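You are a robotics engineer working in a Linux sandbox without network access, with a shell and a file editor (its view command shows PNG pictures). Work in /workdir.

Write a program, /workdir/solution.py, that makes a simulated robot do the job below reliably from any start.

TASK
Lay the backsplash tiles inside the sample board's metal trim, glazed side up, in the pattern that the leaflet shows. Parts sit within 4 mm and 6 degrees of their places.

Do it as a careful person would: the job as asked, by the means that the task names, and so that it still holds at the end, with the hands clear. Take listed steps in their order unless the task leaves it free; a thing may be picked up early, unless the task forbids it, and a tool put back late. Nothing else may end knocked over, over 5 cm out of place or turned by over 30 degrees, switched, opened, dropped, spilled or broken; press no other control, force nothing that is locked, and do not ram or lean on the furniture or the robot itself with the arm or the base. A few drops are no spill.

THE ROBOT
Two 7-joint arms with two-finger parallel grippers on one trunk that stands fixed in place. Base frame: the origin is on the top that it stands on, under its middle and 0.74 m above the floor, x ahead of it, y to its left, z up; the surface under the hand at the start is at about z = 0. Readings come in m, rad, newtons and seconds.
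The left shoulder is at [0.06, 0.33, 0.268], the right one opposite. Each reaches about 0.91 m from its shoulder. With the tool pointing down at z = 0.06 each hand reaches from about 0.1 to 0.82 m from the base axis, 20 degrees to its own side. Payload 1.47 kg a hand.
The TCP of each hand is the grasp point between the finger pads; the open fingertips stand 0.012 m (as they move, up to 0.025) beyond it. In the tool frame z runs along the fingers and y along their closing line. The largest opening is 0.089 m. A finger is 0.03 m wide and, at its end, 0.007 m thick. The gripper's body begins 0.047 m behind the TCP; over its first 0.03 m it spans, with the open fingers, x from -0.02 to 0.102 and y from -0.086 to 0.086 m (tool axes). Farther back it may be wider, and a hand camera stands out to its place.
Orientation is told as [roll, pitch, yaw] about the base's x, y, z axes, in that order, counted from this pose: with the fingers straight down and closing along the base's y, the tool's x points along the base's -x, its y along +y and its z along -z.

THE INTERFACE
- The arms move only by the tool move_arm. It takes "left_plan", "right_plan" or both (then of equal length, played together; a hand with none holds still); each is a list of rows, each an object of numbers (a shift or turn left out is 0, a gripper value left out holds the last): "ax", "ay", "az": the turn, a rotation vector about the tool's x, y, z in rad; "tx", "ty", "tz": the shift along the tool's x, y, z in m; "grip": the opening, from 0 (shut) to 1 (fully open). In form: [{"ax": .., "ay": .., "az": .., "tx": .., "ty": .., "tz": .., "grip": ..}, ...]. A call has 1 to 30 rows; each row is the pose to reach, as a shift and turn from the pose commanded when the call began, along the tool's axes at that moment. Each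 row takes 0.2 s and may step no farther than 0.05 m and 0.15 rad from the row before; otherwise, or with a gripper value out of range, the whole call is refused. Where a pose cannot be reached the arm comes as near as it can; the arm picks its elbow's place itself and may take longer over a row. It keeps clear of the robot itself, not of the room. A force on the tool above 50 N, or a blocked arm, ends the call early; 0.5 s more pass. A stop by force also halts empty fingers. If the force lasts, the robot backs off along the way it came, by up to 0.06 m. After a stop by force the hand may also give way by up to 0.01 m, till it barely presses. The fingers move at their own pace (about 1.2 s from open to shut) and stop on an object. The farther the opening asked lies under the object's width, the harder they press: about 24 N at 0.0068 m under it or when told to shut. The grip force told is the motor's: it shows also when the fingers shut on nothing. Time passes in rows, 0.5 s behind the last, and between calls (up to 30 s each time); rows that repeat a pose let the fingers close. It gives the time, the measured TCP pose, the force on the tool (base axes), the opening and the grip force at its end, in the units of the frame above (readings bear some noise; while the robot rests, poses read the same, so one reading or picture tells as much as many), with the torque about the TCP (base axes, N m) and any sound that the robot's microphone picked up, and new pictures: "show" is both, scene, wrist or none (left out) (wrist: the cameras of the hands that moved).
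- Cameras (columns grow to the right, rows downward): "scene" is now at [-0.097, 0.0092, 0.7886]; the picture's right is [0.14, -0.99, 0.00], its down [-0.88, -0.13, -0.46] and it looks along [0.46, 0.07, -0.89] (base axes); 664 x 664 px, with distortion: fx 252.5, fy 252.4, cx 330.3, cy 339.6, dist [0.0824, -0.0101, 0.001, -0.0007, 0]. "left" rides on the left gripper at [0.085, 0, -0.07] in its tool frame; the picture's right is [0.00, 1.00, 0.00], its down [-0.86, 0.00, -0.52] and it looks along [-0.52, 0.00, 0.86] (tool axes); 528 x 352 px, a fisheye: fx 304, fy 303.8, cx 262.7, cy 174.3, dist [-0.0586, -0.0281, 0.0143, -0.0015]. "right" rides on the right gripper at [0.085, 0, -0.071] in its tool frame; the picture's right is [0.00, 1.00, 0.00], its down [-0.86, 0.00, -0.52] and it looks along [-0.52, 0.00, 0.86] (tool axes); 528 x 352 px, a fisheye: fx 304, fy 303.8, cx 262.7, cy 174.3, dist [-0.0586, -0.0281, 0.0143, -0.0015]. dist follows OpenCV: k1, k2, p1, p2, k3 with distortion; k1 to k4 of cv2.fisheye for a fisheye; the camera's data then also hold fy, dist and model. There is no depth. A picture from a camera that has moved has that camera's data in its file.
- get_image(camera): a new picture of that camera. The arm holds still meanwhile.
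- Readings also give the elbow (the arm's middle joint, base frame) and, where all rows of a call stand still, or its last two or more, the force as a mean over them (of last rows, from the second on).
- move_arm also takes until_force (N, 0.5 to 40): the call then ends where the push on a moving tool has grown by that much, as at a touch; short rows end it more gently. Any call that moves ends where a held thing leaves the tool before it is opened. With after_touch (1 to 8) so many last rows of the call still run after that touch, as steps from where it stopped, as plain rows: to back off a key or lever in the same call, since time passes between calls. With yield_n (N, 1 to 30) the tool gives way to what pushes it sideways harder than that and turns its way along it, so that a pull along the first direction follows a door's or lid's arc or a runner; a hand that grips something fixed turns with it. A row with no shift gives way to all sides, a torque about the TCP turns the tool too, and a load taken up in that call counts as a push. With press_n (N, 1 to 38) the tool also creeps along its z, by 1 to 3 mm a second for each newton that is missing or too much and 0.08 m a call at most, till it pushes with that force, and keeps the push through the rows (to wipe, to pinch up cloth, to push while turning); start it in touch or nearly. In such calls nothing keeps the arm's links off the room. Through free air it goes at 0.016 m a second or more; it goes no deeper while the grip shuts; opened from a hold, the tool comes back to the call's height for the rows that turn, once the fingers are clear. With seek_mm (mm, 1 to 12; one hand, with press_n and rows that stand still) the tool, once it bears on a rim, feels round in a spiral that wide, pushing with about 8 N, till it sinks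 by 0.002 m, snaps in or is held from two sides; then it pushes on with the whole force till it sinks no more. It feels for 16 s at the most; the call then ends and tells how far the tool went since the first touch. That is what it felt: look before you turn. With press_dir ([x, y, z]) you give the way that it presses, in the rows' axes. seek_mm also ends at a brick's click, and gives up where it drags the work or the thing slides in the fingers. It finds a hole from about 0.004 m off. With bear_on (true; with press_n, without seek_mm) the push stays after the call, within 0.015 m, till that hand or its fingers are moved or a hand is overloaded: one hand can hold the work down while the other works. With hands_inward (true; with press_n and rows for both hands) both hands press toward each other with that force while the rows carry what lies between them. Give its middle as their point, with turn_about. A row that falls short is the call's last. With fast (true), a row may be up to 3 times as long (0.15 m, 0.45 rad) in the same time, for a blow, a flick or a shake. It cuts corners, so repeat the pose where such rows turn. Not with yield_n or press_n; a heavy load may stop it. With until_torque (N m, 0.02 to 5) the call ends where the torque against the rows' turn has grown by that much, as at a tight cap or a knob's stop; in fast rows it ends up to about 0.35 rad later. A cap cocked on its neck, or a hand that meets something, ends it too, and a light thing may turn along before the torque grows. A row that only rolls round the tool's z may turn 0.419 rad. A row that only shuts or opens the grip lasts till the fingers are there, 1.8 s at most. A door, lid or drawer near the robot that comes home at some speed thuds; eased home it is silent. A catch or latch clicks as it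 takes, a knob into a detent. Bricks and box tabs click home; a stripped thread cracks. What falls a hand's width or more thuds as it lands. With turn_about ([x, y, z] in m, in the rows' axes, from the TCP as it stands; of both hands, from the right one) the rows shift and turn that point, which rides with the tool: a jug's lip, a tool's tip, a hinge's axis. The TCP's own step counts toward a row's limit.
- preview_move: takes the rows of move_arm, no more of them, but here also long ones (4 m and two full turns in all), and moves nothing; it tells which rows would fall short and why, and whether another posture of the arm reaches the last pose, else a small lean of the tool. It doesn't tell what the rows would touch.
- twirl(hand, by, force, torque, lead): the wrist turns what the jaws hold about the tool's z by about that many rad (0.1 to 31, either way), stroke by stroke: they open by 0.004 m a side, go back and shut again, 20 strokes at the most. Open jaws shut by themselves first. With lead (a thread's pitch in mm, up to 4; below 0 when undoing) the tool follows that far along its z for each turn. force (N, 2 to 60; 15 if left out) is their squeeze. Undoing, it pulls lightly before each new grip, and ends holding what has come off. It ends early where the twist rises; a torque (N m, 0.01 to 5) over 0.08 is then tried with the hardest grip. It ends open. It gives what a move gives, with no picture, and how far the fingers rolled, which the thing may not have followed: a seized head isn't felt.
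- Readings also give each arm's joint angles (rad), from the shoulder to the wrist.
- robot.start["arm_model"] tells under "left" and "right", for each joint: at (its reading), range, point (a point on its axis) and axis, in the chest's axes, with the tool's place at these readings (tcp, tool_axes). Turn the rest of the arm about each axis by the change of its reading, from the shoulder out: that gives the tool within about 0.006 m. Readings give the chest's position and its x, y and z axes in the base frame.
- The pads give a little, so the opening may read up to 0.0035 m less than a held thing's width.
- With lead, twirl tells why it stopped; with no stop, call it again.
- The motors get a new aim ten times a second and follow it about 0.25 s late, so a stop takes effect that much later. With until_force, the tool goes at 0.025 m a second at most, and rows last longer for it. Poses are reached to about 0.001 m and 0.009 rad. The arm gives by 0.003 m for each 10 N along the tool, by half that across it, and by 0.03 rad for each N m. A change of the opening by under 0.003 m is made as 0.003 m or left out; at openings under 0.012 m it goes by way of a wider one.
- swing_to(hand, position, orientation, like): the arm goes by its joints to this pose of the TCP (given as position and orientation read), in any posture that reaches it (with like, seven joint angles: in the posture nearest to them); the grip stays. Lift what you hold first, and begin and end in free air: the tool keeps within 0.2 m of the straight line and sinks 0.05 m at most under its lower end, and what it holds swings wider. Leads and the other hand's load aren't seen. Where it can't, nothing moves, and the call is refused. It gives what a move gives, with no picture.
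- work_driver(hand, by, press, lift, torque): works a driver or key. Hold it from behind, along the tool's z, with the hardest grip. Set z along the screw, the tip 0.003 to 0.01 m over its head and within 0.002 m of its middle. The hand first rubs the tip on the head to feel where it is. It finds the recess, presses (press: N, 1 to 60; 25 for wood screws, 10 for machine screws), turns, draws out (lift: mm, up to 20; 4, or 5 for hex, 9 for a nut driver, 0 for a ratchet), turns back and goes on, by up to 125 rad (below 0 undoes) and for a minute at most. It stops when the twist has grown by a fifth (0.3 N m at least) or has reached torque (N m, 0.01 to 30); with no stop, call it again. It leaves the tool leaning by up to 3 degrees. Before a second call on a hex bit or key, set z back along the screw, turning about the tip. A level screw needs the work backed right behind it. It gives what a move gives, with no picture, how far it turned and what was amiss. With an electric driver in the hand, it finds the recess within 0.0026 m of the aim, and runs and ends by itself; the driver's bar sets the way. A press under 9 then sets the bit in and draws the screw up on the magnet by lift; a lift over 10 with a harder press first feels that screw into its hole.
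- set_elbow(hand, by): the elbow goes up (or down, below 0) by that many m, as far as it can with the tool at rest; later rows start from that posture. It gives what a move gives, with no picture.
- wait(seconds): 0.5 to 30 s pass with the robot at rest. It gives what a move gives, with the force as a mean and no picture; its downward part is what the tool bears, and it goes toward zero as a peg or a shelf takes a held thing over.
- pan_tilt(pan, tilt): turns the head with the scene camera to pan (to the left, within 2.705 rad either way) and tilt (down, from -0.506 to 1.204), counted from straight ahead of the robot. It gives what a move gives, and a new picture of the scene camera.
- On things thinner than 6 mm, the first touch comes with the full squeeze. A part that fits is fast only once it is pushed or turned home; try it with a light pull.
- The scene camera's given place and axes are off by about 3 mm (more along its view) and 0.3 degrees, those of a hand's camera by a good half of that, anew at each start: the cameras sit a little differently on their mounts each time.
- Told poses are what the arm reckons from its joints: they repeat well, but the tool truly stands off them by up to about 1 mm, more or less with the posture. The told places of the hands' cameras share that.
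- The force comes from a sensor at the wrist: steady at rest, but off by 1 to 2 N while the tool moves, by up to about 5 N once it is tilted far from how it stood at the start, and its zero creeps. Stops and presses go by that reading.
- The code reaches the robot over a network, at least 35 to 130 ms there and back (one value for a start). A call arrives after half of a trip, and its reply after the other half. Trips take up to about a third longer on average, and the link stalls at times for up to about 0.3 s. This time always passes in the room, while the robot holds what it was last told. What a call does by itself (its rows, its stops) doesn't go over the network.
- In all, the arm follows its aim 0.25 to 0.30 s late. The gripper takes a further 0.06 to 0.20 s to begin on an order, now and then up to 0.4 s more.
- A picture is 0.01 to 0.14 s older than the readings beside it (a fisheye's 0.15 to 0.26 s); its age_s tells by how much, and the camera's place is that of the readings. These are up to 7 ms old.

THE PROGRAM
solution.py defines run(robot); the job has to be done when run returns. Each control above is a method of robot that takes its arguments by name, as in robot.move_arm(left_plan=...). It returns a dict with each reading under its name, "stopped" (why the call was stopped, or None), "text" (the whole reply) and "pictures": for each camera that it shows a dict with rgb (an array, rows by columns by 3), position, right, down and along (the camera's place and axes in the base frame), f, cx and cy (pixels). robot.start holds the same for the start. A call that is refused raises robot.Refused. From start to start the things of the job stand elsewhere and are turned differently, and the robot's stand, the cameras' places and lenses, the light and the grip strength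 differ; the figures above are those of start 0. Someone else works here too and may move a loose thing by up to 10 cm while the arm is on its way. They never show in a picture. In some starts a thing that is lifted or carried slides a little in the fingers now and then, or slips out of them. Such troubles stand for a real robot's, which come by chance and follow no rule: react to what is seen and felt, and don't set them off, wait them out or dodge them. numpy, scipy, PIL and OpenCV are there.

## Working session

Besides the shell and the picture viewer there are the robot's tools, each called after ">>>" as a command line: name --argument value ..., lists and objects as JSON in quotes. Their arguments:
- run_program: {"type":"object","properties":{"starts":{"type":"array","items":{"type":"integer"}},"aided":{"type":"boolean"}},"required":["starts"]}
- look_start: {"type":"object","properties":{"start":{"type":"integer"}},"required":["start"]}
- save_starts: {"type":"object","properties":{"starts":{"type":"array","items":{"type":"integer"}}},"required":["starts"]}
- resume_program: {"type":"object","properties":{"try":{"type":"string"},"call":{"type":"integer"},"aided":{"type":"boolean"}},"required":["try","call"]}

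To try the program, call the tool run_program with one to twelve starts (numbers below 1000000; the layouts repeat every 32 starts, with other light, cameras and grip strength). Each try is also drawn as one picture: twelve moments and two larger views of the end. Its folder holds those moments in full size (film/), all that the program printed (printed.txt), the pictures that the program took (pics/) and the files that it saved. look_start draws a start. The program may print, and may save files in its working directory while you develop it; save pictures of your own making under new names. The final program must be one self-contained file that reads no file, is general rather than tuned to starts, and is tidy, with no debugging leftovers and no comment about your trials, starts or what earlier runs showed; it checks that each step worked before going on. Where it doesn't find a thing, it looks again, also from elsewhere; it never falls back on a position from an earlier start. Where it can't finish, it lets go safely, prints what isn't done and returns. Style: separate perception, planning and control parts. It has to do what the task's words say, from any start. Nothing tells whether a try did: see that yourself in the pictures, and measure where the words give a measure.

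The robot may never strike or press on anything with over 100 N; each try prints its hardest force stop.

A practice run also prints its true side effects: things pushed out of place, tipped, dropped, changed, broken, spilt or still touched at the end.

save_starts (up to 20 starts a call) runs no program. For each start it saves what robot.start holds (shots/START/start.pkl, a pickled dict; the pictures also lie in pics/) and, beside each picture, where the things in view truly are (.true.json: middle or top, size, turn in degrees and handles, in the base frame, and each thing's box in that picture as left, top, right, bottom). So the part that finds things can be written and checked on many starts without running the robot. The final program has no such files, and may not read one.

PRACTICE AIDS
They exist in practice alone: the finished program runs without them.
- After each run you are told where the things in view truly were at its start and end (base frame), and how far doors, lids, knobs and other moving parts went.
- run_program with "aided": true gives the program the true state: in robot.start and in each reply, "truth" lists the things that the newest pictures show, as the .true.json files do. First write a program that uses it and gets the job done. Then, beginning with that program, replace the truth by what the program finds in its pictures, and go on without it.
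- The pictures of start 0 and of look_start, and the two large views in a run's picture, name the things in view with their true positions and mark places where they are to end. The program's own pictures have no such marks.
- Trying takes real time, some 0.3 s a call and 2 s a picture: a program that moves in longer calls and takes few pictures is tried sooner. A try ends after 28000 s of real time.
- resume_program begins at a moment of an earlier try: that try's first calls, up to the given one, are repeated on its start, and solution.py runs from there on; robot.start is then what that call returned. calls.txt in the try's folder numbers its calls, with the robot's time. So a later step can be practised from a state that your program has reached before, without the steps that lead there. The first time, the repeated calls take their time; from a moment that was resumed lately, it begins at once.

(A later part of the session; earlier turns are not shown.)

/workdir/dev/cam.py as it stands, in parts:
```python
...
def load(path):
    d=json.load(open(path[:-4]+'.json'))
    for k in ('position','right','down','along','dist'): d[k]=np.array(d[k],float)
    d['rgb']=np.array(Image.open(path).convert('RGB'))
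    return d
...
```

```bash
cd /workdir; cat dev/p1_model.py; cat dev/p2a_core.py
```

```text
"""Lays the backsplash tiles into the sample board, in the leaflet's pattern and order.

Parts: the job's geometry, perception (pictures to poses), planning (poses to
grasps and paths) and control (moving the arms and checking each step).
Lengths are in m, angles in rad, poses are 4 x 4 matrices in the base frame.
"""
from collections import namedtuple
from dataclasses import dataclass

import cv2
import numpy as np
from scipy.ndimage import gaussian_filter1d, map_coordinates
from scipy.optimize import linprog
from scipy.spatial.transform import Rotation

# ----------------------------------------------------------------------------
# Geometry of the job and of the robot
# ----------------------------------------------------------------------------


def box(x0, y0, x1, y1):
    return np.array([[x0, y0], [x1, y0], [x1, y1], [x0, y1]])


# A tile's frame lies on its glazed face, with y along its length.
THICKNESS = 0.012
GLAZE_DEPTH = 0.009
ANGLED = np.array([[-0.0245, -0.0491], [0.0245, -0.0491], [0.0245, 0.0491], [-0.0245, 0.0001]])
Kind = namedtuple("Kind", "outline width grip_at symmetry")
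KINDS = {
    "green": Kind(ANGLED, 0.049, -0.0155, 1),
    "yellow": Kind(ANGLED, 0.049, -0.0155, 1),
    "liner": Kind(box(-0.012, -0.0745, 0.012, 0.0745), 0.024, 0.0, 2),
    "white": Kind(box(-0.0245, -0.0495, 0.0245, 0.0495), 0.049, 0.0, 2),
    "flower": Kind(box(-0.0245, -0.0245, 0.0245, 0.0245), 0.049, 0.0, 4),
}

# The board's frame lies on the table under the middle of the trim, the label toward -y.
PLATE = box(-0.175, -0.110, 0.175, 0.100)
TRIM_INSIDE = box(-0.151, -0.076, 0.151, 0.076)
TRIM_OUTSIDE = box(-0.155, -0.080, 0.155, 0.080)
LABEL = box(-0.080, -0.105, 0.080, -0.087)
PLATE_TOP = 0.020
TRIM_TOP = 0.029
LAID_TOP = PLATE_TOP + THICKNESS

# The leaflet's steps in their order. "snug" is a small shift that saves play for later tiles.
Slot = namedtuple("Slot", "kind x y yaw snug")
PATTERN = [
    Slot("green", -0.125, -0.0254, 0.0, (0.0, -0.0012)),
    Slot("yellow", -0.125, 0.0254, np.pi, (-0.0008, 0.0005)),
    Slot("liner", -0.0875, 0.0, 0.0, (-0.0010, 0.0)),
    Slot("white", -0.050, 0.025, 0.0, (-0.0012, 0.0010)),
    Slot("white", -0.025, -0.050, np.pi / 2, (-0.0012, -0.0008)),
    Slot("flower", 0.0, 0.0, 0.0, (-0.0012, -0.0008)),
    Slot("white", 0.025, 0.050, np.pi / 2, (-0.0014, 0.0010)),
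    Slot("white", 0.050, -0.025, 0.0, (-0.0014, 0.0)),
    Slot("liner", 0.0875, 0.0, 0.0, (-0.0017, 0.0)),
    Slot("yellow", 0.125, -0.0254, 0.0, (0.0007, -0.0012)),
    Slot("green", 0.125, 0.0254, np.pi, (0.0, 0.0)),
]

# The leaflet's frame lies in the middle of its foot: x to the reader's right, y away from them.
LEAFLET_WIDTH = 0.42
LEAFLET_LENGTH = 0.30
LEAFLET_LEAN = np.radians(30)
LEAFLET_PLAN_AT = (0.139, 0.048)
LEAFLET_PLAN_SCALE = 0.315

# How far the fingertips stand beyond the TCP, by opening.
TIP_OPENINGS = [0.0, 0.024, 0.036, 0.049, 0.055, 0.062, 0.076, 0.089]
TIP_REACHES = [0.0244, 0.0252, 0.0245, 0.0231, 0.0220, 0.0207, 0.0169, 0.0122]
FULL_OPENING = 0.089
TOOL_DOWN = np.diag([-1.0, 1.0, -1.0])


def tip_reach(opening):
    return float(np.interp(opening, TIP_OPENINGS, TIP_REACHES))


def frame(position=(0, 0, 0), turn=(0, 0, 0)):
    """The pose with this position and this rotation (a rotation vector or a matrix)."""
    pose = np.eye(4)
    pose[:3, :3] = turn if np.ndim(turn) == 2 else Rotation.from_rotvec(turn).as_matrix()
    pose[:3, 3] = position
    return pose


def flat(x, y, z=0.0, yaw=0.0):
    return frame((x, y, z), (0, 0, yaw))


def inverse(pose):
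    return frame(-pose[:3, :3].T @ pose[:3, 3], pose[:3, :3].T)


def shifted(pose, shift):
    return frame(pose[:3, 3] + shift, pose[:3, :3])


def apply(pose, points):
    return np.asarray(points) @ pose[:3, :3].T + pose[:3, 3]


def at_height(outline, z):
    return np.column_stack([outline, np.full(len(outline), z)])


def footprint(pose, outline):
    return apply(pose, at_height(outline, 0.0))[:, :2]


def yaw_of(pose):
    return float(np.arctan2(pose[1, 0], pose[0, 0]))


def tilt_of(pose):
    return float(np.arccos(min(1.0, abs(pose[2, 2]))))


def wrap(angle, period=2 * np.pi):
    return (angle + period / 2) % period - period / 2


def distance(a, b):
    return float(np.linalg.norm(a[:2, 3] - b[:2, 3]))


def sides(outline):
    """Start, end and outward normal of each side of a counter-clockwise outline."""
    ends = np.roll(outline, -1, axis=0)
    along = ends - outline
    along /= np.linalg.norm(along, axis=1, keepdims=True)
    return outline, ends, np.column_stack([along[:, 1], -along[:, 0]])


def outside_by(outline, points):
    """How far points lie outside a convex outline (below 0: inside)."""
    starts, _, normals = sides(outline)
    return (points[..., :2] @ normals.T - (starts * normals).sum(axis=1)).max(axis=-1)


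def gap_between(a, b):
    """Width of the best separating strip between convex outlines (below 0: they overlap)."""
    def one_way(p, q):
        starts, _, normals = sides(p)
        return ((q @ normals.T).min(axis=0) - (starts * normals).sum(axis=1)).max()
    return float(max(one_way(a, b), one_way(b, a)))


def rim_points(outline, step):
    return np.vstack([np.linspace(a, b, int(np.linalg.norm(b - a) / step) + 1, endpoint=False)
                      for a, b, _ in zip(*sides(outline))])


def area_points(outline, step, inset=0.0):
    low, high = outline.min(axis=0) + step / 2, outline.max(axis=0)
    grid = np.mgrid[low[0]:high[0]:step, low[1]:high[1]:step].reshape(2, -1).T
    return grid[outside_by(outline, grid) < -inset]


def slot_pose(slot, shift=(0.0, 0.0)):
    return flat(slot.x + shift[0], slot.y + shift[1], LAID_TOP, slot.yaw)


@dataclass(eq=False)
class Tile:
    kind: str
    pose: np.ndarray
    quality: float = 1.0
    pixel: float = 0.0
    failures: int = 0

    @property
    def outline(self):
        return footprint(self.pose, KINDS[self.kind].outline)

    @property
    def corners(self):
        outline = KINDS[self.kind].outline
        return apply(self.pose, np.vstack([at_height(outline, 0.0), at_height(outline, -THICKNESS)]))


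# ----------------------------------------------------------------------------
# Perception: pictures and edge fitting
# ----------------------------------------------------------------------------


class View:
    """A picture with its camera model and a mask of what hides the table in it."""

    def __init__(self, picture, mount=np.eye(4)):
        self.rgb = np.asarray(picture["rgb"], np.float32)
        axes = np.column_stack([picture[name] for name in ("right", "down", "along")])
        self.told = frame(picture["position"], Rotation.from_matrix(axes).as_matrix())
        self.pose = self.told @ mount
        self.focal = np.array([picture["f"], picture.get("fy", picture["f"])])
        self.centre = np.array([picture["cx"], picture["cy"]])
        self.dist = np.asarray(picture.get("dist", np.zeros(5)), float)
        self.fisheye = picture.get("model") == "fisheye"
        red, green, blue = cv2.split(self.rgb)
        self.channels = [(red + green + blue) / 3, 0.9 * (red - green), 0.9 * (blue - green)]
        self.hidden = np.zeros(self.rgb.shape[:2], np.uint8)
        if self.fisheye:
            rows, columns = np.indices(self.hidden.shape)
            self.hidden[np.hypot(columns - self.centre[0], rows - self.centre[1]) > 292] = 1
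        self.wood = np.zeros(3)

    @property
    def origin(self):
        return self.pose[:3, 3]

    def pixel_size(self, point):
        return float(np.linalg.norm(point - self.origin) / self.focal[0])

    def project(self, points, pose=None):
        x, y, z = np.moveaxis(apply(inverse(self.pose if pose is None else pose), points), -1, 0)
        k = self.dist
        if self.fisheye:
            radius = np.hypot(x, y) + 1e-12
            angle = np.minimum(np.arctan2(radius, z), 1.5)
            a2 = angle * angle
            gain = angle * (1 + a2 * (k[0] + a2 * (k[1] + a2 * (k[2] + a2 * k[3])))) / radius
            u, v = x * gain, y * gain
        else:
            z = np.maximum(z, np.hypot(x, y) / 2.2 + 1e-9)
            x, y = x / z, y / z
            r2 = x * x + y * y
            gain = 1 + r2 * (k[0] + r2 * (k[1] + r2 * k[4]))
            u = x * gain + 2 * k[2] * x * y + k[3] * (r2 + 2 * x * x)
            v = y * gain + k[2] * (r2 + 2 * y * y) + 2 * k[3] * x * y
        return np.stack([u, v], axis=-1) * self.focal + self.centre

    def cover(self, mask, corners, grow=0):
        """Marks the convex body with these corners in a mask."""
        corners = np.asarray(corners)
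        between = np.concatenate([corners[:, None] * t + corners[None] * (1 - t) for t in (0.25, 0.5, 1.0)])
        pixels = self.project(between.reshape(-1, 3)).round().astype(np.int32)
        hull = cv2.convexHull(pixels)
        cv2.fillConvexPoly(mask, hull, 1)
        if grow:
            cv2.polylines(mask, [hull], True, 1, 2 * grow)

    def hide_fingers(self, tool, opening):
        tip, half = tip_reach(opening), opening / 2
        for sign in (-1, 1):
            levels = ((tip, 0.0, 0.008), (tip - 0.06, 0.0, 0.024))
            finger = [(x, sign * (half + y), z) for z, *ys in levels for y in ys for x in (-0.016, 0.016)]
            levels = ((tip - 0.04, half, half + 0.022), (-0.06, min(half, 0.02), half + 0.06))
            link = [(x, sign * y, z) for z, *ys in levels for y in ys for x in (-0.016, 0.018)]
            self.cover(self.hidden, apply(tool, finger), 3)
            self.cover(self.hidden, apply(tool, link), 3)
        self.hidden[-12:] = 1

    def sees(self, pixels, mask=None, border=3):
        mask = self.hidden if mask is None else mask
        height, width = mask.shape
        column, row = np.moveaxis(np.round(pixels).astype(int), -1, 0)
        inside = (column >= border) & (column < width - border) & (row >= border) & (row < height - border)
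        return inside & (mask[row.clip(0, height - 1), column.clip(0, width - 1)] == 0)

    def colours(self, points):
        """Lightness, redness and blueness against the table's wood, and which points are in sight."""
        pixels = self.project(points)
        where = pixels.reshape(-1, pixels.shape[-2], 2).astype(np.float32)
        rgb = cv2.remap(cv2.GaussianBlur(self.rgb, (0, 0), 0.7), where, None, cv2.INTER_LINEAR)
        red, green, blue = np.moveaxis(np.log(rgb + 4).reshape(*pixels.shape[:-1], 3), -1, 0)
        colour = np.stack([(red + green + blue) / 3, red - green, blue - green], axis=-1)
        return (colour - self.wood).astype(np.float32), self.sees(pixels)


# A straight edge of a model. "inward" points across it into the face that it bounds, "facing" is
# the normal of a wall that must be in sight, "brighter" is +1 or -1 where the face's shade is known.
Edge = namedtuple("Edge", "start end inward facing brighter weight")
Fit = namedtuple("Fit", "pose mount support quality spread")


def outline_edges(outline, z, brighter=0, weight=1.0, hole=False):
    return [Edge(np.append(a, z), np.append(b, z), np.append(n if hole else -n, 0), None, brighter, weight)
            for a, b, n in zip(*sides(outline))]


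def wall_edges(outline, z, weight):
    return [Edge(np.append(a, z), np.append(b, z), np.array([0, 0, 1.0]), np.append(n, 0), 0, weight)
            for a, b, n in zip(*sides(outline))]


def tile_edges(kind):
    outline = KINDS[kind].outline
    edges = outline_edges(outline, 0.0, {"white": 1, "liner": -1}.get(kind, 0))
    return edges + wall_edges(outline, -GLAZE_DEPTH, 0.5) + wall_edges(outline, -THICKNESS, 0.3)


BOARD_EDGES = (outline_edges(TRIM_OUTSIDE, TRIM_TOP, 1) + outline_edges(TRIM_INSIDE, TRIM_TOP, 1, hole=True)
               + outline_edges(PLATE, PLATE_TOP, 0, 0.6) + outline_edges(LABEL, PLATE_TOP, 0, 0.6))


class EdgeSamples:
    """Points along a model's edges in one view, each with the picture's steps across it."""

    STEP = 0.5

    def __init__(self, view, camera, mask, edges, pose, window):
        self.view = view
        eye = apply(inverse(pose), camera[:3, 3])
        rows = []
        for number, edge in enumerate(edges):
            if edge.facing is not None and (eye - edge.start) @ edge.facing < 0.002:
                continue
            length = np.linalg.norm(edge.end - edge.start)
            spacing = 7 * np.linalg.norm(eye - (edge.start + edge.end) / 2) / view.focal[0]
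            count = int(np.clip(length / spacing, 3, 40))
            along = (edge.end - edge.start) / length
            rows += [(*(edge.start + along * s), *along, *edge.inward, number, edge.brighter, edge.weight)
                     for s in (np.arange(count) + 1.0) * length / (count + 1)]
        rows = np.array(rows)
        self.total = np.bincount(rows[:, 9].astype(int), minlength=len(edges))
        pixels, ahead, inside = (view.project(apply(pose, rows[:, :3] + 1e-4 * d), camera)
                                 for d in (0.0, rows[:, 3:6], rows[:, 6:9]))
        tangent = (ahead - pixels) / (np.linalg.norm(ahead - pixels, axis=1, keepdims=True) + 1e-12)
        normal = tangent[:, ::-1] * [1, -1]
        normal *= np.where(((inside - pixels) * normal).sum(axis=1, keepdims=True) < 0, -1, 1)
        keep = view.sees(pixels, mask, border=4)
        rows, tangent = rows[keep], tangent[keep]
        self.points, self.pixels, self.normal = rows[:, :3], pixels[keep], normal[keep]
        self.edge, self.weight = rows[:, 9].astype(int), rows[:, 11]
        self.offsets, self.strengths = self._steps(tangent, rows[:, 10], window)

    def _steps(self, tangent, brighter, window):
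        across = np.arange(-window - 3, window + 3.01, self.STEP)
        grid = (self.pixels[:, None, None] + across[None, :, None, None] * self.normal[:, None, None]
                + np.arange(-3, 3.1)[None, None, :, None] * tangent[:, None, None])
        profiles = np.array([map_coordinates(channel, [grid[..., 1], grid[..., 0]], order=1, mode="nearest")
                             for channel in self.view.channels]).mean(axis=-1)
        slopes = gaussian_filter1d(profiles, 0.6 / self.STEP, axis=-1, order=1) / self.STEP
        size = np.sqrt((slopes ** 2).sum(axis=0))
        before, peak, after = size[:, :-2], size[:, 1:-1], size[:, 2:]
        offsets = across[1:-1] + self.STEP * 0.5 * (before - after) / np.minimum(before - 2 * peak + after, -1e-6)
        contrast = peak / (profiles[0][:, 1:-1] + 30)
        contrast *= np.where(slopes[0][:, 1:-1] * brighter[:, None] < -0.5 * peak, 0.3, 1.0)
        strengths = contrast ** 2 / (contrast ** 2 + 0.028 ** 2) * (1 + contrast.clip(0, 0.2)) / 1.2
        strengths *= (peak > before) & (peak >= after)
        best = np.argsort(-strengths, axis=1)[:, :int(3 + window / 2)]
        return np.take_along_axis(offsets, best, 1), np.take_along_axis(strengths, best, 1)

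    def shifts(self, pose, camera):
        """How far the points move across their edges, in pixels, under other poses."""
        return ((self.view.project(apply(pose, self.points), camera) - self.pixels) * self.normal).sum(axis=1)

    def match(self, shifts, width):
        """For shifted points: how well each meets a step, and how far off that step is."""
        misses = self.offsets - shifts[:, None]
        scores = self.strengths * np.exp(-0.5 * (misses / width) ** 2)
        best = scores.argmax(axis=1)[:, None]
        return np.take_along_axis(scores, best, 1)[:, 0], np.take_along_axis(misses, best, 1)[:, 0]


class EdgeFitter:
    """Fits a model's pose, and on request the camera's mount, to the edges in some views.

    The twelve parameters are a shift and a turn of the model, then of the camera, each in its own
    frame. "sigma" tells how well each is known beforehand; 0 keeps it fixed.
    """

    def __init__(self, views, edges, pose, sigma, blockers=()):
        self.views, self.edges, self.start = views, edges, pose
        self.sigma = np.pad(np.asarray(sigma, float), (0, 12 - len(sigma)))
        self.values = np.zeros(12)
        self.masks = [view.hidden.copy() for view in views]
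        for view, mask in zip(views, self.masks):
            for corners in blockers:
                view.cover(mask, corners)

    def _poses(self, values):
        return self.start @ frame(values[:3], values[3:6]), frame(values[6:9], values[9:])

    def _sample(self, window):
        pose, mount = self._poses(self.values)
        return [EdgeSamples(view, view.pose @ mount, mask, self.edges, pose, window)
                for view, mask in zip(self.views, self.masks)]

    def _shifts(self, samples, values):
        pose, mount = self._poses(values)
        return [s.shifts(pose, s.view.pose @ mount) for s in samples]

    def _jacobian(self, samples, free):
        here = np.concatenate(self._shifts(samples, self.values))
        return np.column_stack([(np.concatenate(self._shifts(samples, self.values + 1e-5 * np.eye(12)[i])) - here)
                                / 1e-5 for i in free])

    def search(self, reach):
        """Tries a grid of poses within the reach of up to three parameters, coarse to fine."""
        free = np.flatnonzero(reach)
        reach = np.asarray(reach, float)[free]
        for _ in range(4):
            samples = self._sample(1)
            if sum(len(s.points) for s in samples) < 6:
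                break
            jacobian = self._jacobian(samples, free)
            travel = np.percentile(np.abs(jacobian), 85, axis=0) * reach
            counts = np.ceil(travel / 0.9).clip(1, 8).astype(int)
            width = max(0.9, float((travel / counts).max()) * 0.8)
            window = int(min(40, np.abs(jacobian * reach).sum(axis=1).max() + 2))
            samples = self._sample(window)
            bins = np.arange(-window, window + 0.01, 0.5)
            table = np.vstack([(s.strengths[:, None] * np.exp(-0.5 * (
                (s.offsets[:, None] - bins[None, :, None]) / width) ** 2)).max(axis=2) * s.weight[:, None]
                for s in samples]).astype(np.float32)
            grid = np.stack(np.meshgrid(*[np.linspace(-r, r, 2 * n + 1) for r, n in zip(reach, counts)]), -1)
            grid = grid.reshape(-1, len(free))
            index = np.rint((grid @ jacobian.T + window) * 2).astype(int).clip(0, len(bins) - 1)
            scores = table[np.arange(len(table)), index].sum(axis=1)
            scores *= 1 - 0.02 * ((grid / reach) ** 2).sum(axis=1)
            self.values[free] += grid[scores.argmax()]
            if width <= 1.0:
                break
            reach = reach / counts * 1.5
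        return self

    def refine(self, widths=(1.5, 1.0, 0.7)):
        """Robust least squares on the nearest steps."""
        free = np.flatnonzero(self.sigma)
        prior = np.diag(self.sigma[free] ** -2)
        information = prior
        for width in widths:
            samples = self._sample(int(2 * width) + 2)
            jacobian = self._jacobian(samples, free)
            for _ in range(4):
                matches = [s.match(d, width) for s, d in zip(samples, self._shifts(samples, self.values))]
                scores, misses = np.concatenate(matches, axis=1)
                weights = scores * np.concatenate([s.weight for s in samples]) / 0.8 ** 2
                information = jacobian.T @ (jacobian * weights[:, None]) + prior
                self.values[free] += np.linalg.solve(
                    information, jacobian.T @ (weights * misses) - prior @ self.values[free])
        return self._result(samples, free, information)

    def _result(self, samples, free, information):
        scores = np.concatenate([s.match(d, 1.0)[0] for s, d in zip(samples, self._shifts(samples, self.values))])
        edge = np.concatenate([s.edge for s in samples])
        weight = np.concatenate([s.weight for s in samples])
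        seen = np.bincount(edge, minlength=len(self.edges))
        support = np.bincount(edge, scores, len(self.edges)) / np.maximum(seen, 1)
        support[seen < np.maximum(2, 0.15 * sum(s.total for s in samples))] = np.nan
        main = weight >= 0.6
        spread = np.zeros(12)
        spread[free] = np.sqrt(np.diag(np.linalg.inv(information)))
        quality = float(scores[main].mean()) if main.sum() >= 6 else 0.0
        return Fit(*self._poses(self.values), support, quality, spread)
```

```bash
cd /workdir; cat dev/tl.py dev/cam.py dev/truth.py dev/base.py dev/kin.py dev/sheet.py; cat solution.py
```

```text
from sol import *
import sol, glob, pickle, json
from cam import load
from truth import truth
from PIL import Image
np.set_printoptions(precision=2,suppress=True,linewidth=160)
CAM_IN_TOOL=frame((0.085,0,-0.0705),np.array([[0,1,0],[-0.856,0,-0.517],[-0.517,0,0.856]]).T)
def wview(f,opening=0.0887,mount=np.eye(4)):
    v=View(load(f) if isinstance(f,str) else f,mount); v.tool=v.told@inverse(CAM_IN_TOOL); v.hide_fingers(v.tool,opening); return v
def draw(v,items,scale=2,mount=np.eye(4),mask=True):
    im=cv2.resize(v.rgb.astype(np.uint8),None,fx=scale,fy=scale,interpolation=cv2.INTER_CUBIC)
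    if mask:
        cs,_=cv2.findContours(cv2.resize(v.hidden,None,fx=scale,fy=scale,interpolation=cv2.INTER_NEAREST),cv2.RETR_LIST,cv2.CHAIN_APPROX_NONE); cv2.drawContours(im,cs,-1,(0,90,255),1)
    for edges,pose in items:
        s=EdgeSamples(v,v.pose@mount,v.hidden,edges,pose,2)
        sc,_=s.match(np.zeros(len(s.points)),1.0)
        for p,q in zip(s.pixels,sc):
            x,y=np.round((p+0.5)*scale-0.5).astype(int); cv2.circle(im,(int(x),int(y)),1,(0,255,0) if q>0.4 else (255,0,0),-1)
    return im
def save(ims,cols=2,name='z'):
    h=max(i.shape[0] for i in ims);w=max(i.shape[1] for i in ims)
    W=np.zeros((h*((len(ims)+cols-1)//cols),w*cols,3),np.uint8)
    for k,i in enumerate(ims): W[(k//cols)*h:(k//cols)*h+i.shape[0],(k%cols)*w:(k%cols)*w+i.shape[1]]=i
    Image.fromarray(W).save(f'/workdir/pics/{name}.png')
def desc(p): return '(%.1f %.1f %.1f | %.2f tilt %.2f)'%(*(p[:3,3]*1000),np.degrees(yaw_of(p)),np.degrees(tilt_of(p)))
def mdesc(m): return str(m[:3,3]*1000)+str(np.degrees(Rotation.from_matrix(m[:3,:3]).as_rotvec()))
def edge_res(views,edges,fit):
    R={}
    for v in views:
        s=EdgeSamples(v,v.pose@fit.mount,v.hidden,edges,fit.pose,4)
        if not len(s.points): continue
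        sc,mi=s.match(np.zeros(len(s.points)),1.5)
        inw=np.array([edges[e].inward for e in s.edge])
        g=((v.project(apply(fit.pose,s.points+1e-3*inw),v.pose@fit.mount)-s.pixels)*s.normal).sum(1)
        for e in set(s.edge):
            k=(s.edge==e)&(sc>0.3)
            if k.sum()>3: R.setdefault(int(e),[]).append(round(float(np.median(mi[k]/g[k])),2))
    return dict(sorted(R.items()))
import numpy as np, json, cv2
from PIL import Image
def load(path):
    d=json.load(open(path[:-4]+'.json'))
    for k in ('position','right','down','along','dist'): d[k]=np.array(d[k],float)
    d['rgb']=np.array(Image.open(path).convert('RGB'))
    return d
def project(c,P):
    P=np.asarray(P,float)-c['position']
    x=P@c['right'];y=P@c['down'];z=P@c['along']
    k=c['dist']
    if c['model']=='fisheye':
        r=np.hypot(x,y)+1e-12; th=np.arctan2(r,z); t2=th*th
        td=th*(1+t2*(k[0]+t2*(k[1]+t2*(k[2]+t2*k[3]))))
        u=x/r*td;v=y/r*td
    else:
        x=x/z;y=y/z;r2=x*x+y*y
        g=1+r2*(k[0]+r2*(k[1]+r2*k[4]))
        u=x*g+2*k[2]*x*y+k[3]*(r2+2*x*x); v=y*g+k[2]*(r2+2*y*y)+2*k[3]*x*y
    return np.stack([c['f']*u+c['cx'],c['fy']*v+c['cy']],-1)
def rays(c,uv):
    uv=np.asarray(uv,float).reshape(-1,1,2)
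    K=np.array([[c['f'],0,c['cx']],[0,c['fy'],c['cy']],[0,0,1]])
    n=(cv2.fisheye.undistortPoints(uv,K,c['dist']) if c['model']=='fisheye' else cv2.undistortPoints(uv,K,c['dist'])).reshape(-1,2)
    d=n[:,:1]*c['right']+n[:,1:]*c['down']+c['along']
    return d/np.linalg.norm(d,axis=1,keepdims=True)
def hit(c,uv,z):
    d=rays(c,uv); t=(z-c['position'][2])/d[:,2]
    return c['position']+d*t[:,None]
def rect(c,o,ex,ey,w,h,res):
    a,b=np.meshgrid(np.arange(w)*res,np.arange(h)*res)
    P=np.array(o)+a[...,None]*np.array(ex)+b[...,None]*np.array(ey)
    uv=project(c,P).astype(np.float32)
    return cv2.remap(c['rgb'],uv[...,0],uv[...,1],cv2.INTER_CUBIC)
def tri(cs,uvs):
    A=np.zeros((3,3));b=np.zeros(3)
    for c,uv in zip(cs,uvs):
        d=rays(c,uv)[0];M=np.eye(3)-np.outer(d,d);A+=M;b+=M@c['position']
    return np.linalg.solve(A,b)
import json, numpy as np
def truth(s):
    th={}
    for c in ['scene','left','right']:
        for t in json.load(open(f'/workdir/shots/{s}/pics/000_{c}.true.json'))['things']:
            th[(t['name'],tuple(t['centre']))]=t
    return list(th.values())
def corners(t):
    a=np.radians(t['yaw']);R=np.array([[np.cos(a),-np.sin(a)],[np.sin(a),np.cos(a)]])
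    return np.array(t['centre'][:2])+(np.array([[-1,-1],[1,-1],[1,1],[-1,1]])*np.array(t['size'][:2])/2)@R.T
import numpy as np, time
from scipy.spatial.transform import Rotation as Rot
R0=np.diag([-1.,1.,-1.])
def E(r,p,y): return Rot.from_euler('xyz',[r,p,y]).as_matrix()@R0
class A:
    def __init__(s,robot,h): s.robot=robot; s.h=h; s.r=robot.start
    def pose(s):
        return np.array(s.r[s.h+'_position']), Rot.from_euler('xyz',s.r[s.h+'_orientation']).as_matrix()@R0
    def go(s,p,R=None,step=0.04,grip=None,**kw):
        while True:
            p0,Ra=s.pose()
            d=Ra.T@(np.array(p)-p0); w=Rot.from_matrix(Ra.T@R).as_rotvec() if R is not None else np.zeros(3)
            n=int(max(np.linalg.norm(d)/step,np.linalg.norm(w)/0.13))+1
            m=min(n,30)
            rows=[dict(zip(('tx','ty','tz','ax','ay','az'),map(float,np.r_[d,w]*(i+1)/n))) for i in range(m)]
            if grip is not None:
                for q in rows: q['grip']=grip
            s.r=s.robot.move_arm(**{s.h+'_plan':rows},**kw)
            if m==n or s.r['stopped']: break
        return s.r
    def grip(s,g):
        s.r=s.robot.move_arm(**{s.h+'_plan':[{'grip':g}]})
    def wait(s,t=0.5): s.r=s.robot.wait(seconds=t)
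    def say(s,t=''):
        r=s.r;h=s.h
        print(t,r['time_s'],r[h+'_position'],r[h+'_orientation'],'F',r[h+'_wrist_force'],'T',r[h+'_wrist_torque'],'w',r[h+'_grip_width'],r[h+'_grasp_force'],r['stopped'])
    def pic(s):
        return s.robot.get_image(camera=s.h)['pictures'][s.h]
class Kin:
    def __init__(s,model,chest):
        s.at=np.array(model['at']);s.pt=np.array(model['point'])+chest;ax=np.array(model['axis']);s.ax=ax/np.linalg.norm(ax,axis=1,keepdims=True)
        s.tcp=np.array(model['tcp'])+chest;s.R=Rot.from_matrix(np.array(model['tool_axes']).T).as_matrix();s.range=np.array(model['range'])
    def fk(s,q):
        R=np.eye(3);t=np.zeros(3);P=[];Z=[]
        for i in range(7):
            P.append(R@s.pt[i]+t);Z.append(R@s.ax[i])
            Q=Rot.from_rotvec(s.ax[i]*(q[i]-s.at[i])).as_matrix()
            t=t+R@(s.pt[i]-Q@s.pt[i]);R=R@Q
        return R@s.tcp+t,R@s.R,np.array(P),np.array(Z)
    def ik(s,p,R,q,free=(0,1,3,5,6)):
        q=np.array(q,float);free=list(free)
        for it in range(60):
            x,Rx,P,Z=s.fk(q)
            e=np.r_[p-x,0.3*Rot.from_matrix(R@Rx.T).as_rotvec()]
            J=np.vstack([np.cross(Z,x-P).T,0.3*Z.T])[:,free]
            d=np.linalg.solve(J.T@J+1e-5*np.eye(len(free)),J.T@e)
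            q[free]+=d*min(1,0.4/max(abs(d).max(),1e-9))
            if abs(d).max()<1e-4:break
        return q,np.linalg.norm(e)
    def std(s,p,yaw):
        az=np.arctan2(p[1]-s.pt[0][1],p[0]-s.pt[0][0]);sg=np.sign(s.ax[0][2])
        j7=(az-yaw)%(2*np.pi)-np.pi
        return s.ik(np.array(p),E(0,0,yaw),[sg*az,0,0,1.9,0,1.2,sg*j7])
import sys,glob
from PIL import Image, ImageDraw
def sheet(fs,out,cols=3,scale=1.0):
    w,h=int(528*scale),int(352*scale)
    W=Image.new('RGB',(w*cols,h*((len(fs)+cols-1)//cols)))
    for i,f in enumerate(fs):
        m=Image.open(f).convert('RGB'); m.thumbnail((w,h)); ImageDraw.Draw(m).text((4,4),f.split('/')[-1],fill=(255,0,255)); W.paste(m,((i%cols)*w,(i//cols)*h))
    W.save(out)
if __name__=='__main__':
    fs=sorted(f for f in glob.glob(sys.argv[1]+'/*.png') if not f.split('/')[-1].startswith('000'))
    sheet(fs[int(sys.argv[2]):int(sys.argv[3])],'/workdir/pics/sheet.png',int(sys.argv[4]) if len(sys.argv)>4 else 3,float(sys.argv[5]) if len(sys.argv)>5 else 1.0)
import numpy as np, time
from scipy.spatial.transform import Rotation as Rot
R0=np.diag([-1.,1.,-1.])
def E(r,p,y): return Rot.from_euler('xyz',[r,p,y]).as_matrix()@R0
class A:
    def __init__(s,robot,h): s.robot=robot; s.h=h; s.r=robot.start
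    def pose(s):
        return np.array(s.r[s.h+'_position']), Rot.from_euler('xyz',s.r[s.h+'_orientation']).as_matrix()@R0
    def go(s,p,R=None,step=0.04,grip=None,**kw):
        while True:
            p0,Ra=s.pose()
            d=Ra.T@(np.array(p)-p0); w=Rot.from_matrix(Ra.T@R).as_rotvec() if R is not None else np.zeros(3)
            n=int(max(np.linalg.norm(d)/step,np.linalg.norm(w)/0.13))+1
            m=min(n,30)
            rows=[dict(zip(('tx','ty','tz','ax','ay','az'),map(float,np.r_[d,w]*(i+1)/n))) for i in range(m)]
            if grip is not None:
                for q in rows: q['grip']=grip
            s.r=s.robot.move_arm(**{s.h+'_plan':rows},**kw)
            if m==n or s.r['stopped']: break
        return s.r
    def grip(s,g):
        s.r=s.robot.move_arm(**{s.h+'_plan':[{'grip':g}]})
    def wait(s,t=0.5): s.r=s.robot.wait(seconds=t)
    def say(s,t=''):
        r=s.r;h=s.h
        print(t,r['time_s'],r[h+'_position'],r[h+'_orientation'],'F',r[h+'_wrist_force'],'T',r[h+'_wrist_torque'],'w',r[h+'_grip_width'],r[h+'_grasp_force'],r['stopped'])
    def pic(s):
        return s.robot.get_image(camera=s.h)['pictures'][s.h]
class Kin:
    def __init__(s,model,chest):
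        s.at=np.array(model['at']);s.pt=np.array(model['point'])+chest;ax=np.array(model['axis']);s.ax=ax/np.linalg.norm(ax,axis=1,keepdims=True)
        s.tcp=np.array(model['tcp'])+chest;s.R=Rot.from_matrix(np.array(model['tool_axes']).T).as_matrix();s.range=np.array(model['range'])
    def fk(s,q):
        R=np.eye(3);t=np.zeros(3);P=[];Z=[]
        for i in range(7):
            P.append(R@s.pt[i]+t);Z.append(R@s.ax[i])
            Q=Rot.from_rotvec(s.ax[i]*(q[i]-s.at[i])).as_matrix()
            t=t+R@(s.pt[i]-Q@s.pt[i]);R=R@Q
        return R@s.tcp+t,R@s.R,np.array(P),np.array(Z)
    def ik(s,p,R,q,free=(0,1,3,5,6)):
        q=np.array(q,float);free=list(free)
        for it in range(60):
            x,Rx,P,Z=s.fk(q)
            e=np.r_[p-x,0.3*Rot.from_matrix(R@Rx.T).as_rotvec()]
            J=np.vstack([np.cross(Z,x-P).T,0.3*Z.T])[:,free]
            d=np.linalg.solve(J.T@J+1e-5*np.eye(len(free)),J.T@e)
            q[free]+=d*min(1,0.4/max(abs(d).max(),1e-9))
            if abs(d).max()<1e-4:break
        return q,np.linalg.norm(e)
    def std(s,p,yaw):
        az=np.arctan2(p[1]-s.pt[0][1],p[0]-s.pt[0][0]);sg=np.sign(s.ax[0][2])
        j7=(az-yaw)%(2*np.pi)-np.pi
        return s.ik(np.array(p),E(0,0,yaw),[sg*az,0,0,1.9,0,1.2,sg*j7])
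def run(robot):
    np.set_printoptions(precision=3,suppress=True)
    S=robot.start
    arms={h:A(robot,h) for h in ('left','right')}
    K={h:Kin(S['arm_model'][h],np.array(S['chest position'])) for h in arms}
    def swing(h,p,yaw,j5=0):
        q,e=K[h].std(p,yaw)
        if j5:
            for f in np.linspace(0,1,6)[1:]:
                q[4]=j5*f; q,e=K[h].ik(np.array(p),E(0,0,yaw),q,free=(0,1,2,3,5,6))
        r=robot.swing_to(hand=h,position=list(map(float,p)),orientation=[0,0,float((yaw+np.pi)%(2*np.pi)-np.pi)],like=list(map(float,q)))
        for a in arms.values(): a.r=r
        print('swing',h,q,e,r[h+'_joint angles'],r['time_s'])
    def prev(a,poses):
        p0,Ra=a.pose();rows=[]
        for p,R in poses:
            rows.append(dict(zip(('tx','ty','tz','ax','ay','az'),map(float,np.r_[Ra.T@(np.array(p)-p0),Rot.from_matrix(Ra.T@R).as_rotvec()]))))
        t=robot.preview_move(**{a.h+'_plan':rows})['text']
        if 'every row' in t: return 'OK'
        return ('B' if 'body' in t else 'J' if 'joint' in t else '?')+t.split('short by ')[1].split(' ')[0][1:]
    a=arms['right']
    swing('right',[0.32,-0.33,0.16],np.pi,0.6); a.pic(); a.grip(0.7)
    for r in (0.125,0.135,0.15,0.18):
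        print(r,[prev(a,[([0.06+r,-0.33,z],E(0,0,np.pi+dy)) for z in (0.08,0.03)]) for dy in (-2.2,-1.57,-0.8,0,0.8,1.57,2.2)])
    swing('right',[0.32,-0.33,0.16],np.pi); a.grip(0)
    def tilted(t,dy): return Rot.from_rotvec([0,t,0]).as_matrix()@E(0,0,np.pi+dy)
    for r in (0.09,0.108):
      for t in (0.3,0.4,0.5):
        print(r,t,[prev(a,[(np.array([0.06+r,-0.33,z])-0.0245*tilted(t,dy)[:,2],tilted(t,dy)) for z in (0.05,0.012)]) for dy in (-1.57,-0.8,0,0.8,1.57)])
    R=tilted(0.45,0); off=R@np.array([0.015,0,0.0245])
    c=np.array([0.170,-0.323,0.012])
    a.go(c-off+[0,0,0.04],R); a.say('above'); a.pic()
    a.go(c-off+[0,0,0.006],R); a.say('above')
    a.go(c-off-[0,0,0.01],step=0.001,until_force=2); a.say('touch')
    p,_=a.pose()
    a.go(p+[0.03,-0.18,0],step=0.012,press_n=6,press_dir=list(map(float,R.T@[0,0,-1]))); a.say('drag'); a.pic()
    p,_=a.pose()
    a.go(p+[0.05,0,0.1]); a.pic()
    # pick the white tile at 0.435,-0.293
    def pick(c,yaw,w,e):
        R=E(0,0,yaw)
        a.go([*c,0.13],R,grip=(w+0.014)/0.089); a.pic()
        z=0.012-0.004+e
        a.go([*c,z+0.015],R); a.go([*c,z+0.015],R); a.pic()
        a.go([*c,z],R,step=0.005,until_force=4); a.say('down')
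        a.grip(0); a.say('grip'); a.pic()
        a.go([*c,0.085],R,step=0.015); a.say('lift'); a.pic()
    def place(c,yaw,w,e):
        R=E(0,0,yaw)
        a.go([*c,0.085],R,step=0.03); a.go([*c,0.0328+e+0.016],R); a.say('hover'); a.pic()
        a.go([*c,0.0328+e],R,step=0.002,until_force=3); a.say('in'); a.pic()
        a.grip((w+0.008)/0.089); a.say('open'); print([k for k in a.r]); a.pic()
        a.go([*c,0.12],R); a.pic()
    B=np.array([0.3155,-0.072]); th=np.radians(-88); ex=np.array([np.cos(th),np.sin(th)]); ey=np.array([-ex[1],ex[0]])
    pick([0.435,-0.293],np.radians(-89+90+180),0.049,0.0232)
    place(B-0.05*ex+0.023*ey,th+np.pi*1.5,0.049,0.0232)
    pick([0.416,-0.476],np.radians(95+90),0.024,0.0254)
    place(B-0.0895*ex,th+np.pi*1.5,0.024,0.0254)
    pick([0.457,-0.404],np.radians(-81+270),0.049,0.0232)
    place(B+0.12*ex,th+np.pi*1.5,0.049,0.0232)
    a.go([0.33,-0.072,0.25]);a.pic()
```

View /workdir/start0/pics/000_scene.png

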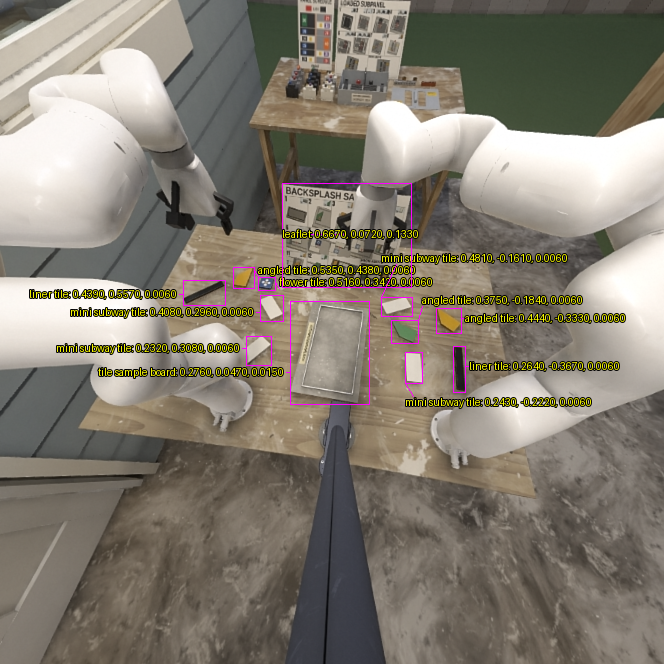

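```bash
cd /workdir; python3 dev/sheet.py keep/exp2 0 18 3 1.0; cat dev/col.py | head -40; python3 -c "
import pickle
s=pickle.load(open('shots/0/start.pkl','rb'))
for k,v in s.items():
    if k=='pictures': print(k,{a:{b:(c if b!='rgb' else c.shape) for b,c in p.items()} for a,p in v.items()})
    else: print(k,v if k!='text' else '')
"
```

```text
from truth import *
from cam import *
import pickle, collections
np.set_printoptions(precision=2,suppress=True)
D=collections.defaultdict(list)
def feat(c): 
    l=np.log(c+4.0); return np.stack([l.mean(-1),l[...,0]-l[...,1],l[...,2]-l[...,1]],-1)
for s in range(16):
    d=pickle.load(open(f'../shots/{s}/start.pkl','rb'))
    for cn in ('scene','left','right'):
        c=d['pictures'][cn]; im=cv2.GaussianBlur(c['rgb'],(0,0),0.8).astype(float);H,W=im.shape[:2]
        def samp(P):
            uv=project(c,P); ok=(uv[:,0]>5)&(uv[:,0]<W-5)&(uv[:,1]>5)&(uv[:,1]<(H-5 if cn=='scene' else 215)); uv=uv[ok].round().astype(int); return feat(im[uv[:,1],uv[:,0]])
        g=np.mgrid[0.1:0.55:0.01,-0.4:0.5:0.01].reshape(2,-1).T; F=samp(np.c_[g,0*g[:,0]])
        F=F[(F[:,2]<np.percentile(F[:,2],50))]
        ref=np.median(F,0); D['ref '+cn[:1]].append(ref)
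        for t in truth(s):
            if t['name']=='leaflet': continue
            a=np.radians(t['yaw']);R=np.array([[np.cos(a),-np.sin(a)],[np.sin(a),np.cos(a)]])
            def at(pts,z): return samp(np.c_[np.array(t['centre'][:2])+np.array(pts)@R.T,np.full(len(pts),z)])
            if 'board' in t['name']:
                for n,pts in (('floor',[[x,y] for x in(-.1,0,.1) for y in (-.03,.03)]),('margin',[[-.165,0],[.165,0],[0,.095]]),('label',[[x,-0.09] for x in np.linspace(-.06,.06,9)])):
                    f=at(pts,0.02)
                    if len(f)>2: D[n].append(np.median(f,0)-ref)
                continue
            pts=[[0.017*i,0.017*j] for i in(-1,1) for j in (-1,1)] if 'flower' in t['name'] else [[0,0],[0.005,0],[-0.003,0.01],[0.003,-0.01]]
            f=at(pts,0.012)
            if len(f)==4:
                f=np.median(f,0)-ref; n=t['name']
                if 'angled' in n: n='green' if f[1]<-0.2 else 'yellow' if f[2]<-0.3 else 'ang?'
                D[n].append(f)
for k,v in D.items():
    v=np.array(v);print(k,len(v));print(np.percentile(v,[2,10,50,90,98],axis=0).T)
stopped None
text 
time_s 0.0
left_position [0.4188, 0.3901, 0.3335]
left_orientation [0.0, 0.0, -0.002]
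left_wrist_force [0.0, 0.0, 0.0]
left_wrist_torque [0.0, 0.0, 0.0]
left_grip_width 0.0887
left_grasp_force 0.1
left_joint angles [-0.627, -0.424, 0.367, 2.121, 0.15, 1.421, 2.829]
left_elbow [0.01, 0.2699, 0.5551]
right_position [0.4623, -0.017, 0.289]
right_orientation [0.0, 0.0, 0.0]
right_wrist_force [0.0, 0.0, 0.0]
right_wrist_torque [0.0, 0.0, 0.0]
right_grip_width 0.0887
right_grasp_force 0.0
right_joint angles [0.506, 0.106, 0.164, 1.738, -0.017, 1.297, -2.468]
right_elbow [0.1279, -0.2819, 0.5539]
chest position [-0.0001, 0.0, 0.268]
chest axes [[1.0, 0.0, 0.0], [0.0, 1.0, 0.0], [0.0, 0.0, 1.0]]
head pan, tilt [0.145, 1.093]
pictures {'scene': {'position': array([-0.097 ,  0.0092,  0.7886]), 'right': array([ 0.1445, -0.9895,  0.    ]), 'down': array([-0.8784, -0.1283, -0.4605]), 'along': array([ 0.4557,  0.0665, -0.8877]), 'f': 252.5, 'cx': 330.3, 'cy': 339.6, 'fy': 252.4, 'dist': array([ 0.0824, -0.0101,  0.001 , -0.0007,  0.    ]), 'model': 'radial', 'age_s': 0.034, 'rgb': (664, 664, 3)}, 'right': {'position': array([ 0.377 , -0.0163,  0.36  ]), 'right': array([-6.e-04,  1.e+00,  7.e-04]), 'down': array([8.561e-01, 2.000e-04, 5.166e-01]), 'along': array([ 0.5166,  0.0009, -0.8561]), 'f': 304.0, 'cx': 262.7, 'cy': 174.3, 'fy': 303.8, 'dist': array([-0.0586, -0.0281,  0.0143, -0.0015]), 'model': 'fisheye', 'age_s': 0.241, 'rgb': (352, 528, 3)}, 'left': {'position': array([0.334 , 0.39  , 0.4039]), 'right': array([7.0e-04, 1.0e+00, 1.2e-03]), 'down': array([ 0.8559, -0.0012,  0.5172]), 'along': array([ 5.172e-01,  7.000e-04, -8.559e-01]), 'f': 304.0, 'cx': 262.7, 'cy': 174.3, 'fy': 303.8, 'dist': array([-0.0586, -0.0281,  0.0143, -0.0015]), 'model': 'fisheye', 'age_s': 0.215, 'rgb': (352, 528, 3)}}
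arm_model {'left': {'at': [-0.62588, -0.42394, 0.366, 2.1204, 0.14957, 1.4207, 2.82866], 'range': [[-3.05433, 3.05433], [-2.02458, 2.05949], [-3.05433, 3.05433], [-0.05236, 3.15905], [-3.05433, 3.05433], [-1.65806, 3.10669], [-3.05433, 3.05433]], 'point': [[0.06, 0.33, 0.0], [0.06, 0.33, 0.0], [-0.0377, 0.2594, 0.2671], [0.0096, 0.2704, 0.2873], [0.3463, 0.3669, 0.3121], [0.3463, 0.3669, 0.3121], [0.4187, 0.3902, 0.2152]], 'axis': [[0.0, 0.0, -1.0], [-0.5858, 0.8105, 0.0], [0.3333, 0.2409, -0.9115], [-0.2825, 0.9479, 0.1472], [-0.9411, -0.3036, 0.1487], [-0.307, 0.9517, -0.0002], [-0.0008, -0.0001, 1.0]], 'slides': [False, False, False, False, False, False, False], 'tcp': [0.4188, 0.3902, 0.0654], 'tool_axes': [[-1.0, 0.0009, -0.0008], [0.0009, 1.0, 0.0001], [0.0008, 0.0001, -1.0]]}, 'right': {'at': [0.50667, 0.10681, 0.16389, 1.73887, -0.01815, 1.29713, -2.46755], 'range': [[-3.05433, 3.05433], [-2.02458, 2.05949], [-3.05433, 3.05433], [-0.05236, 3.15905], [-3.05433, 3.05433], [-1.65806, 3.10669], [-3.05433, 3.05433]], 'point': [[0.06, -0.33, 0.0], [0.06, -0.33, 0.0], [0.0873, -0.3148, 0.2914], [0.1282, -0.2824, 0.2858], [0.403, -0.0645, 0.2679], [0.403, -0.0645, 0.2679], [0.4624, -0.017, 0.1709]], 'axis': [[0.0, 0.0, 1.0], [-0.4852, 0.8744, 0.0], [0.0932, 0.0517, 0.9943], [-0.6205, 0.784, 0.0174], [0.752, 0.6012, -0.2701], [-0.6245, 0.781, -0.0001], [0.0001, 0.0, -1.0]], 'slides': [False, False, False, False, False, False, False], 'tcp': [0.4624, -0.017, 0.0211], 'tool_axes': [[-1.0, -0.0004, -0.0001], [-0.0004, 1.0, 0.0], [0.0001, 0.0, -1.0]]}}
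```

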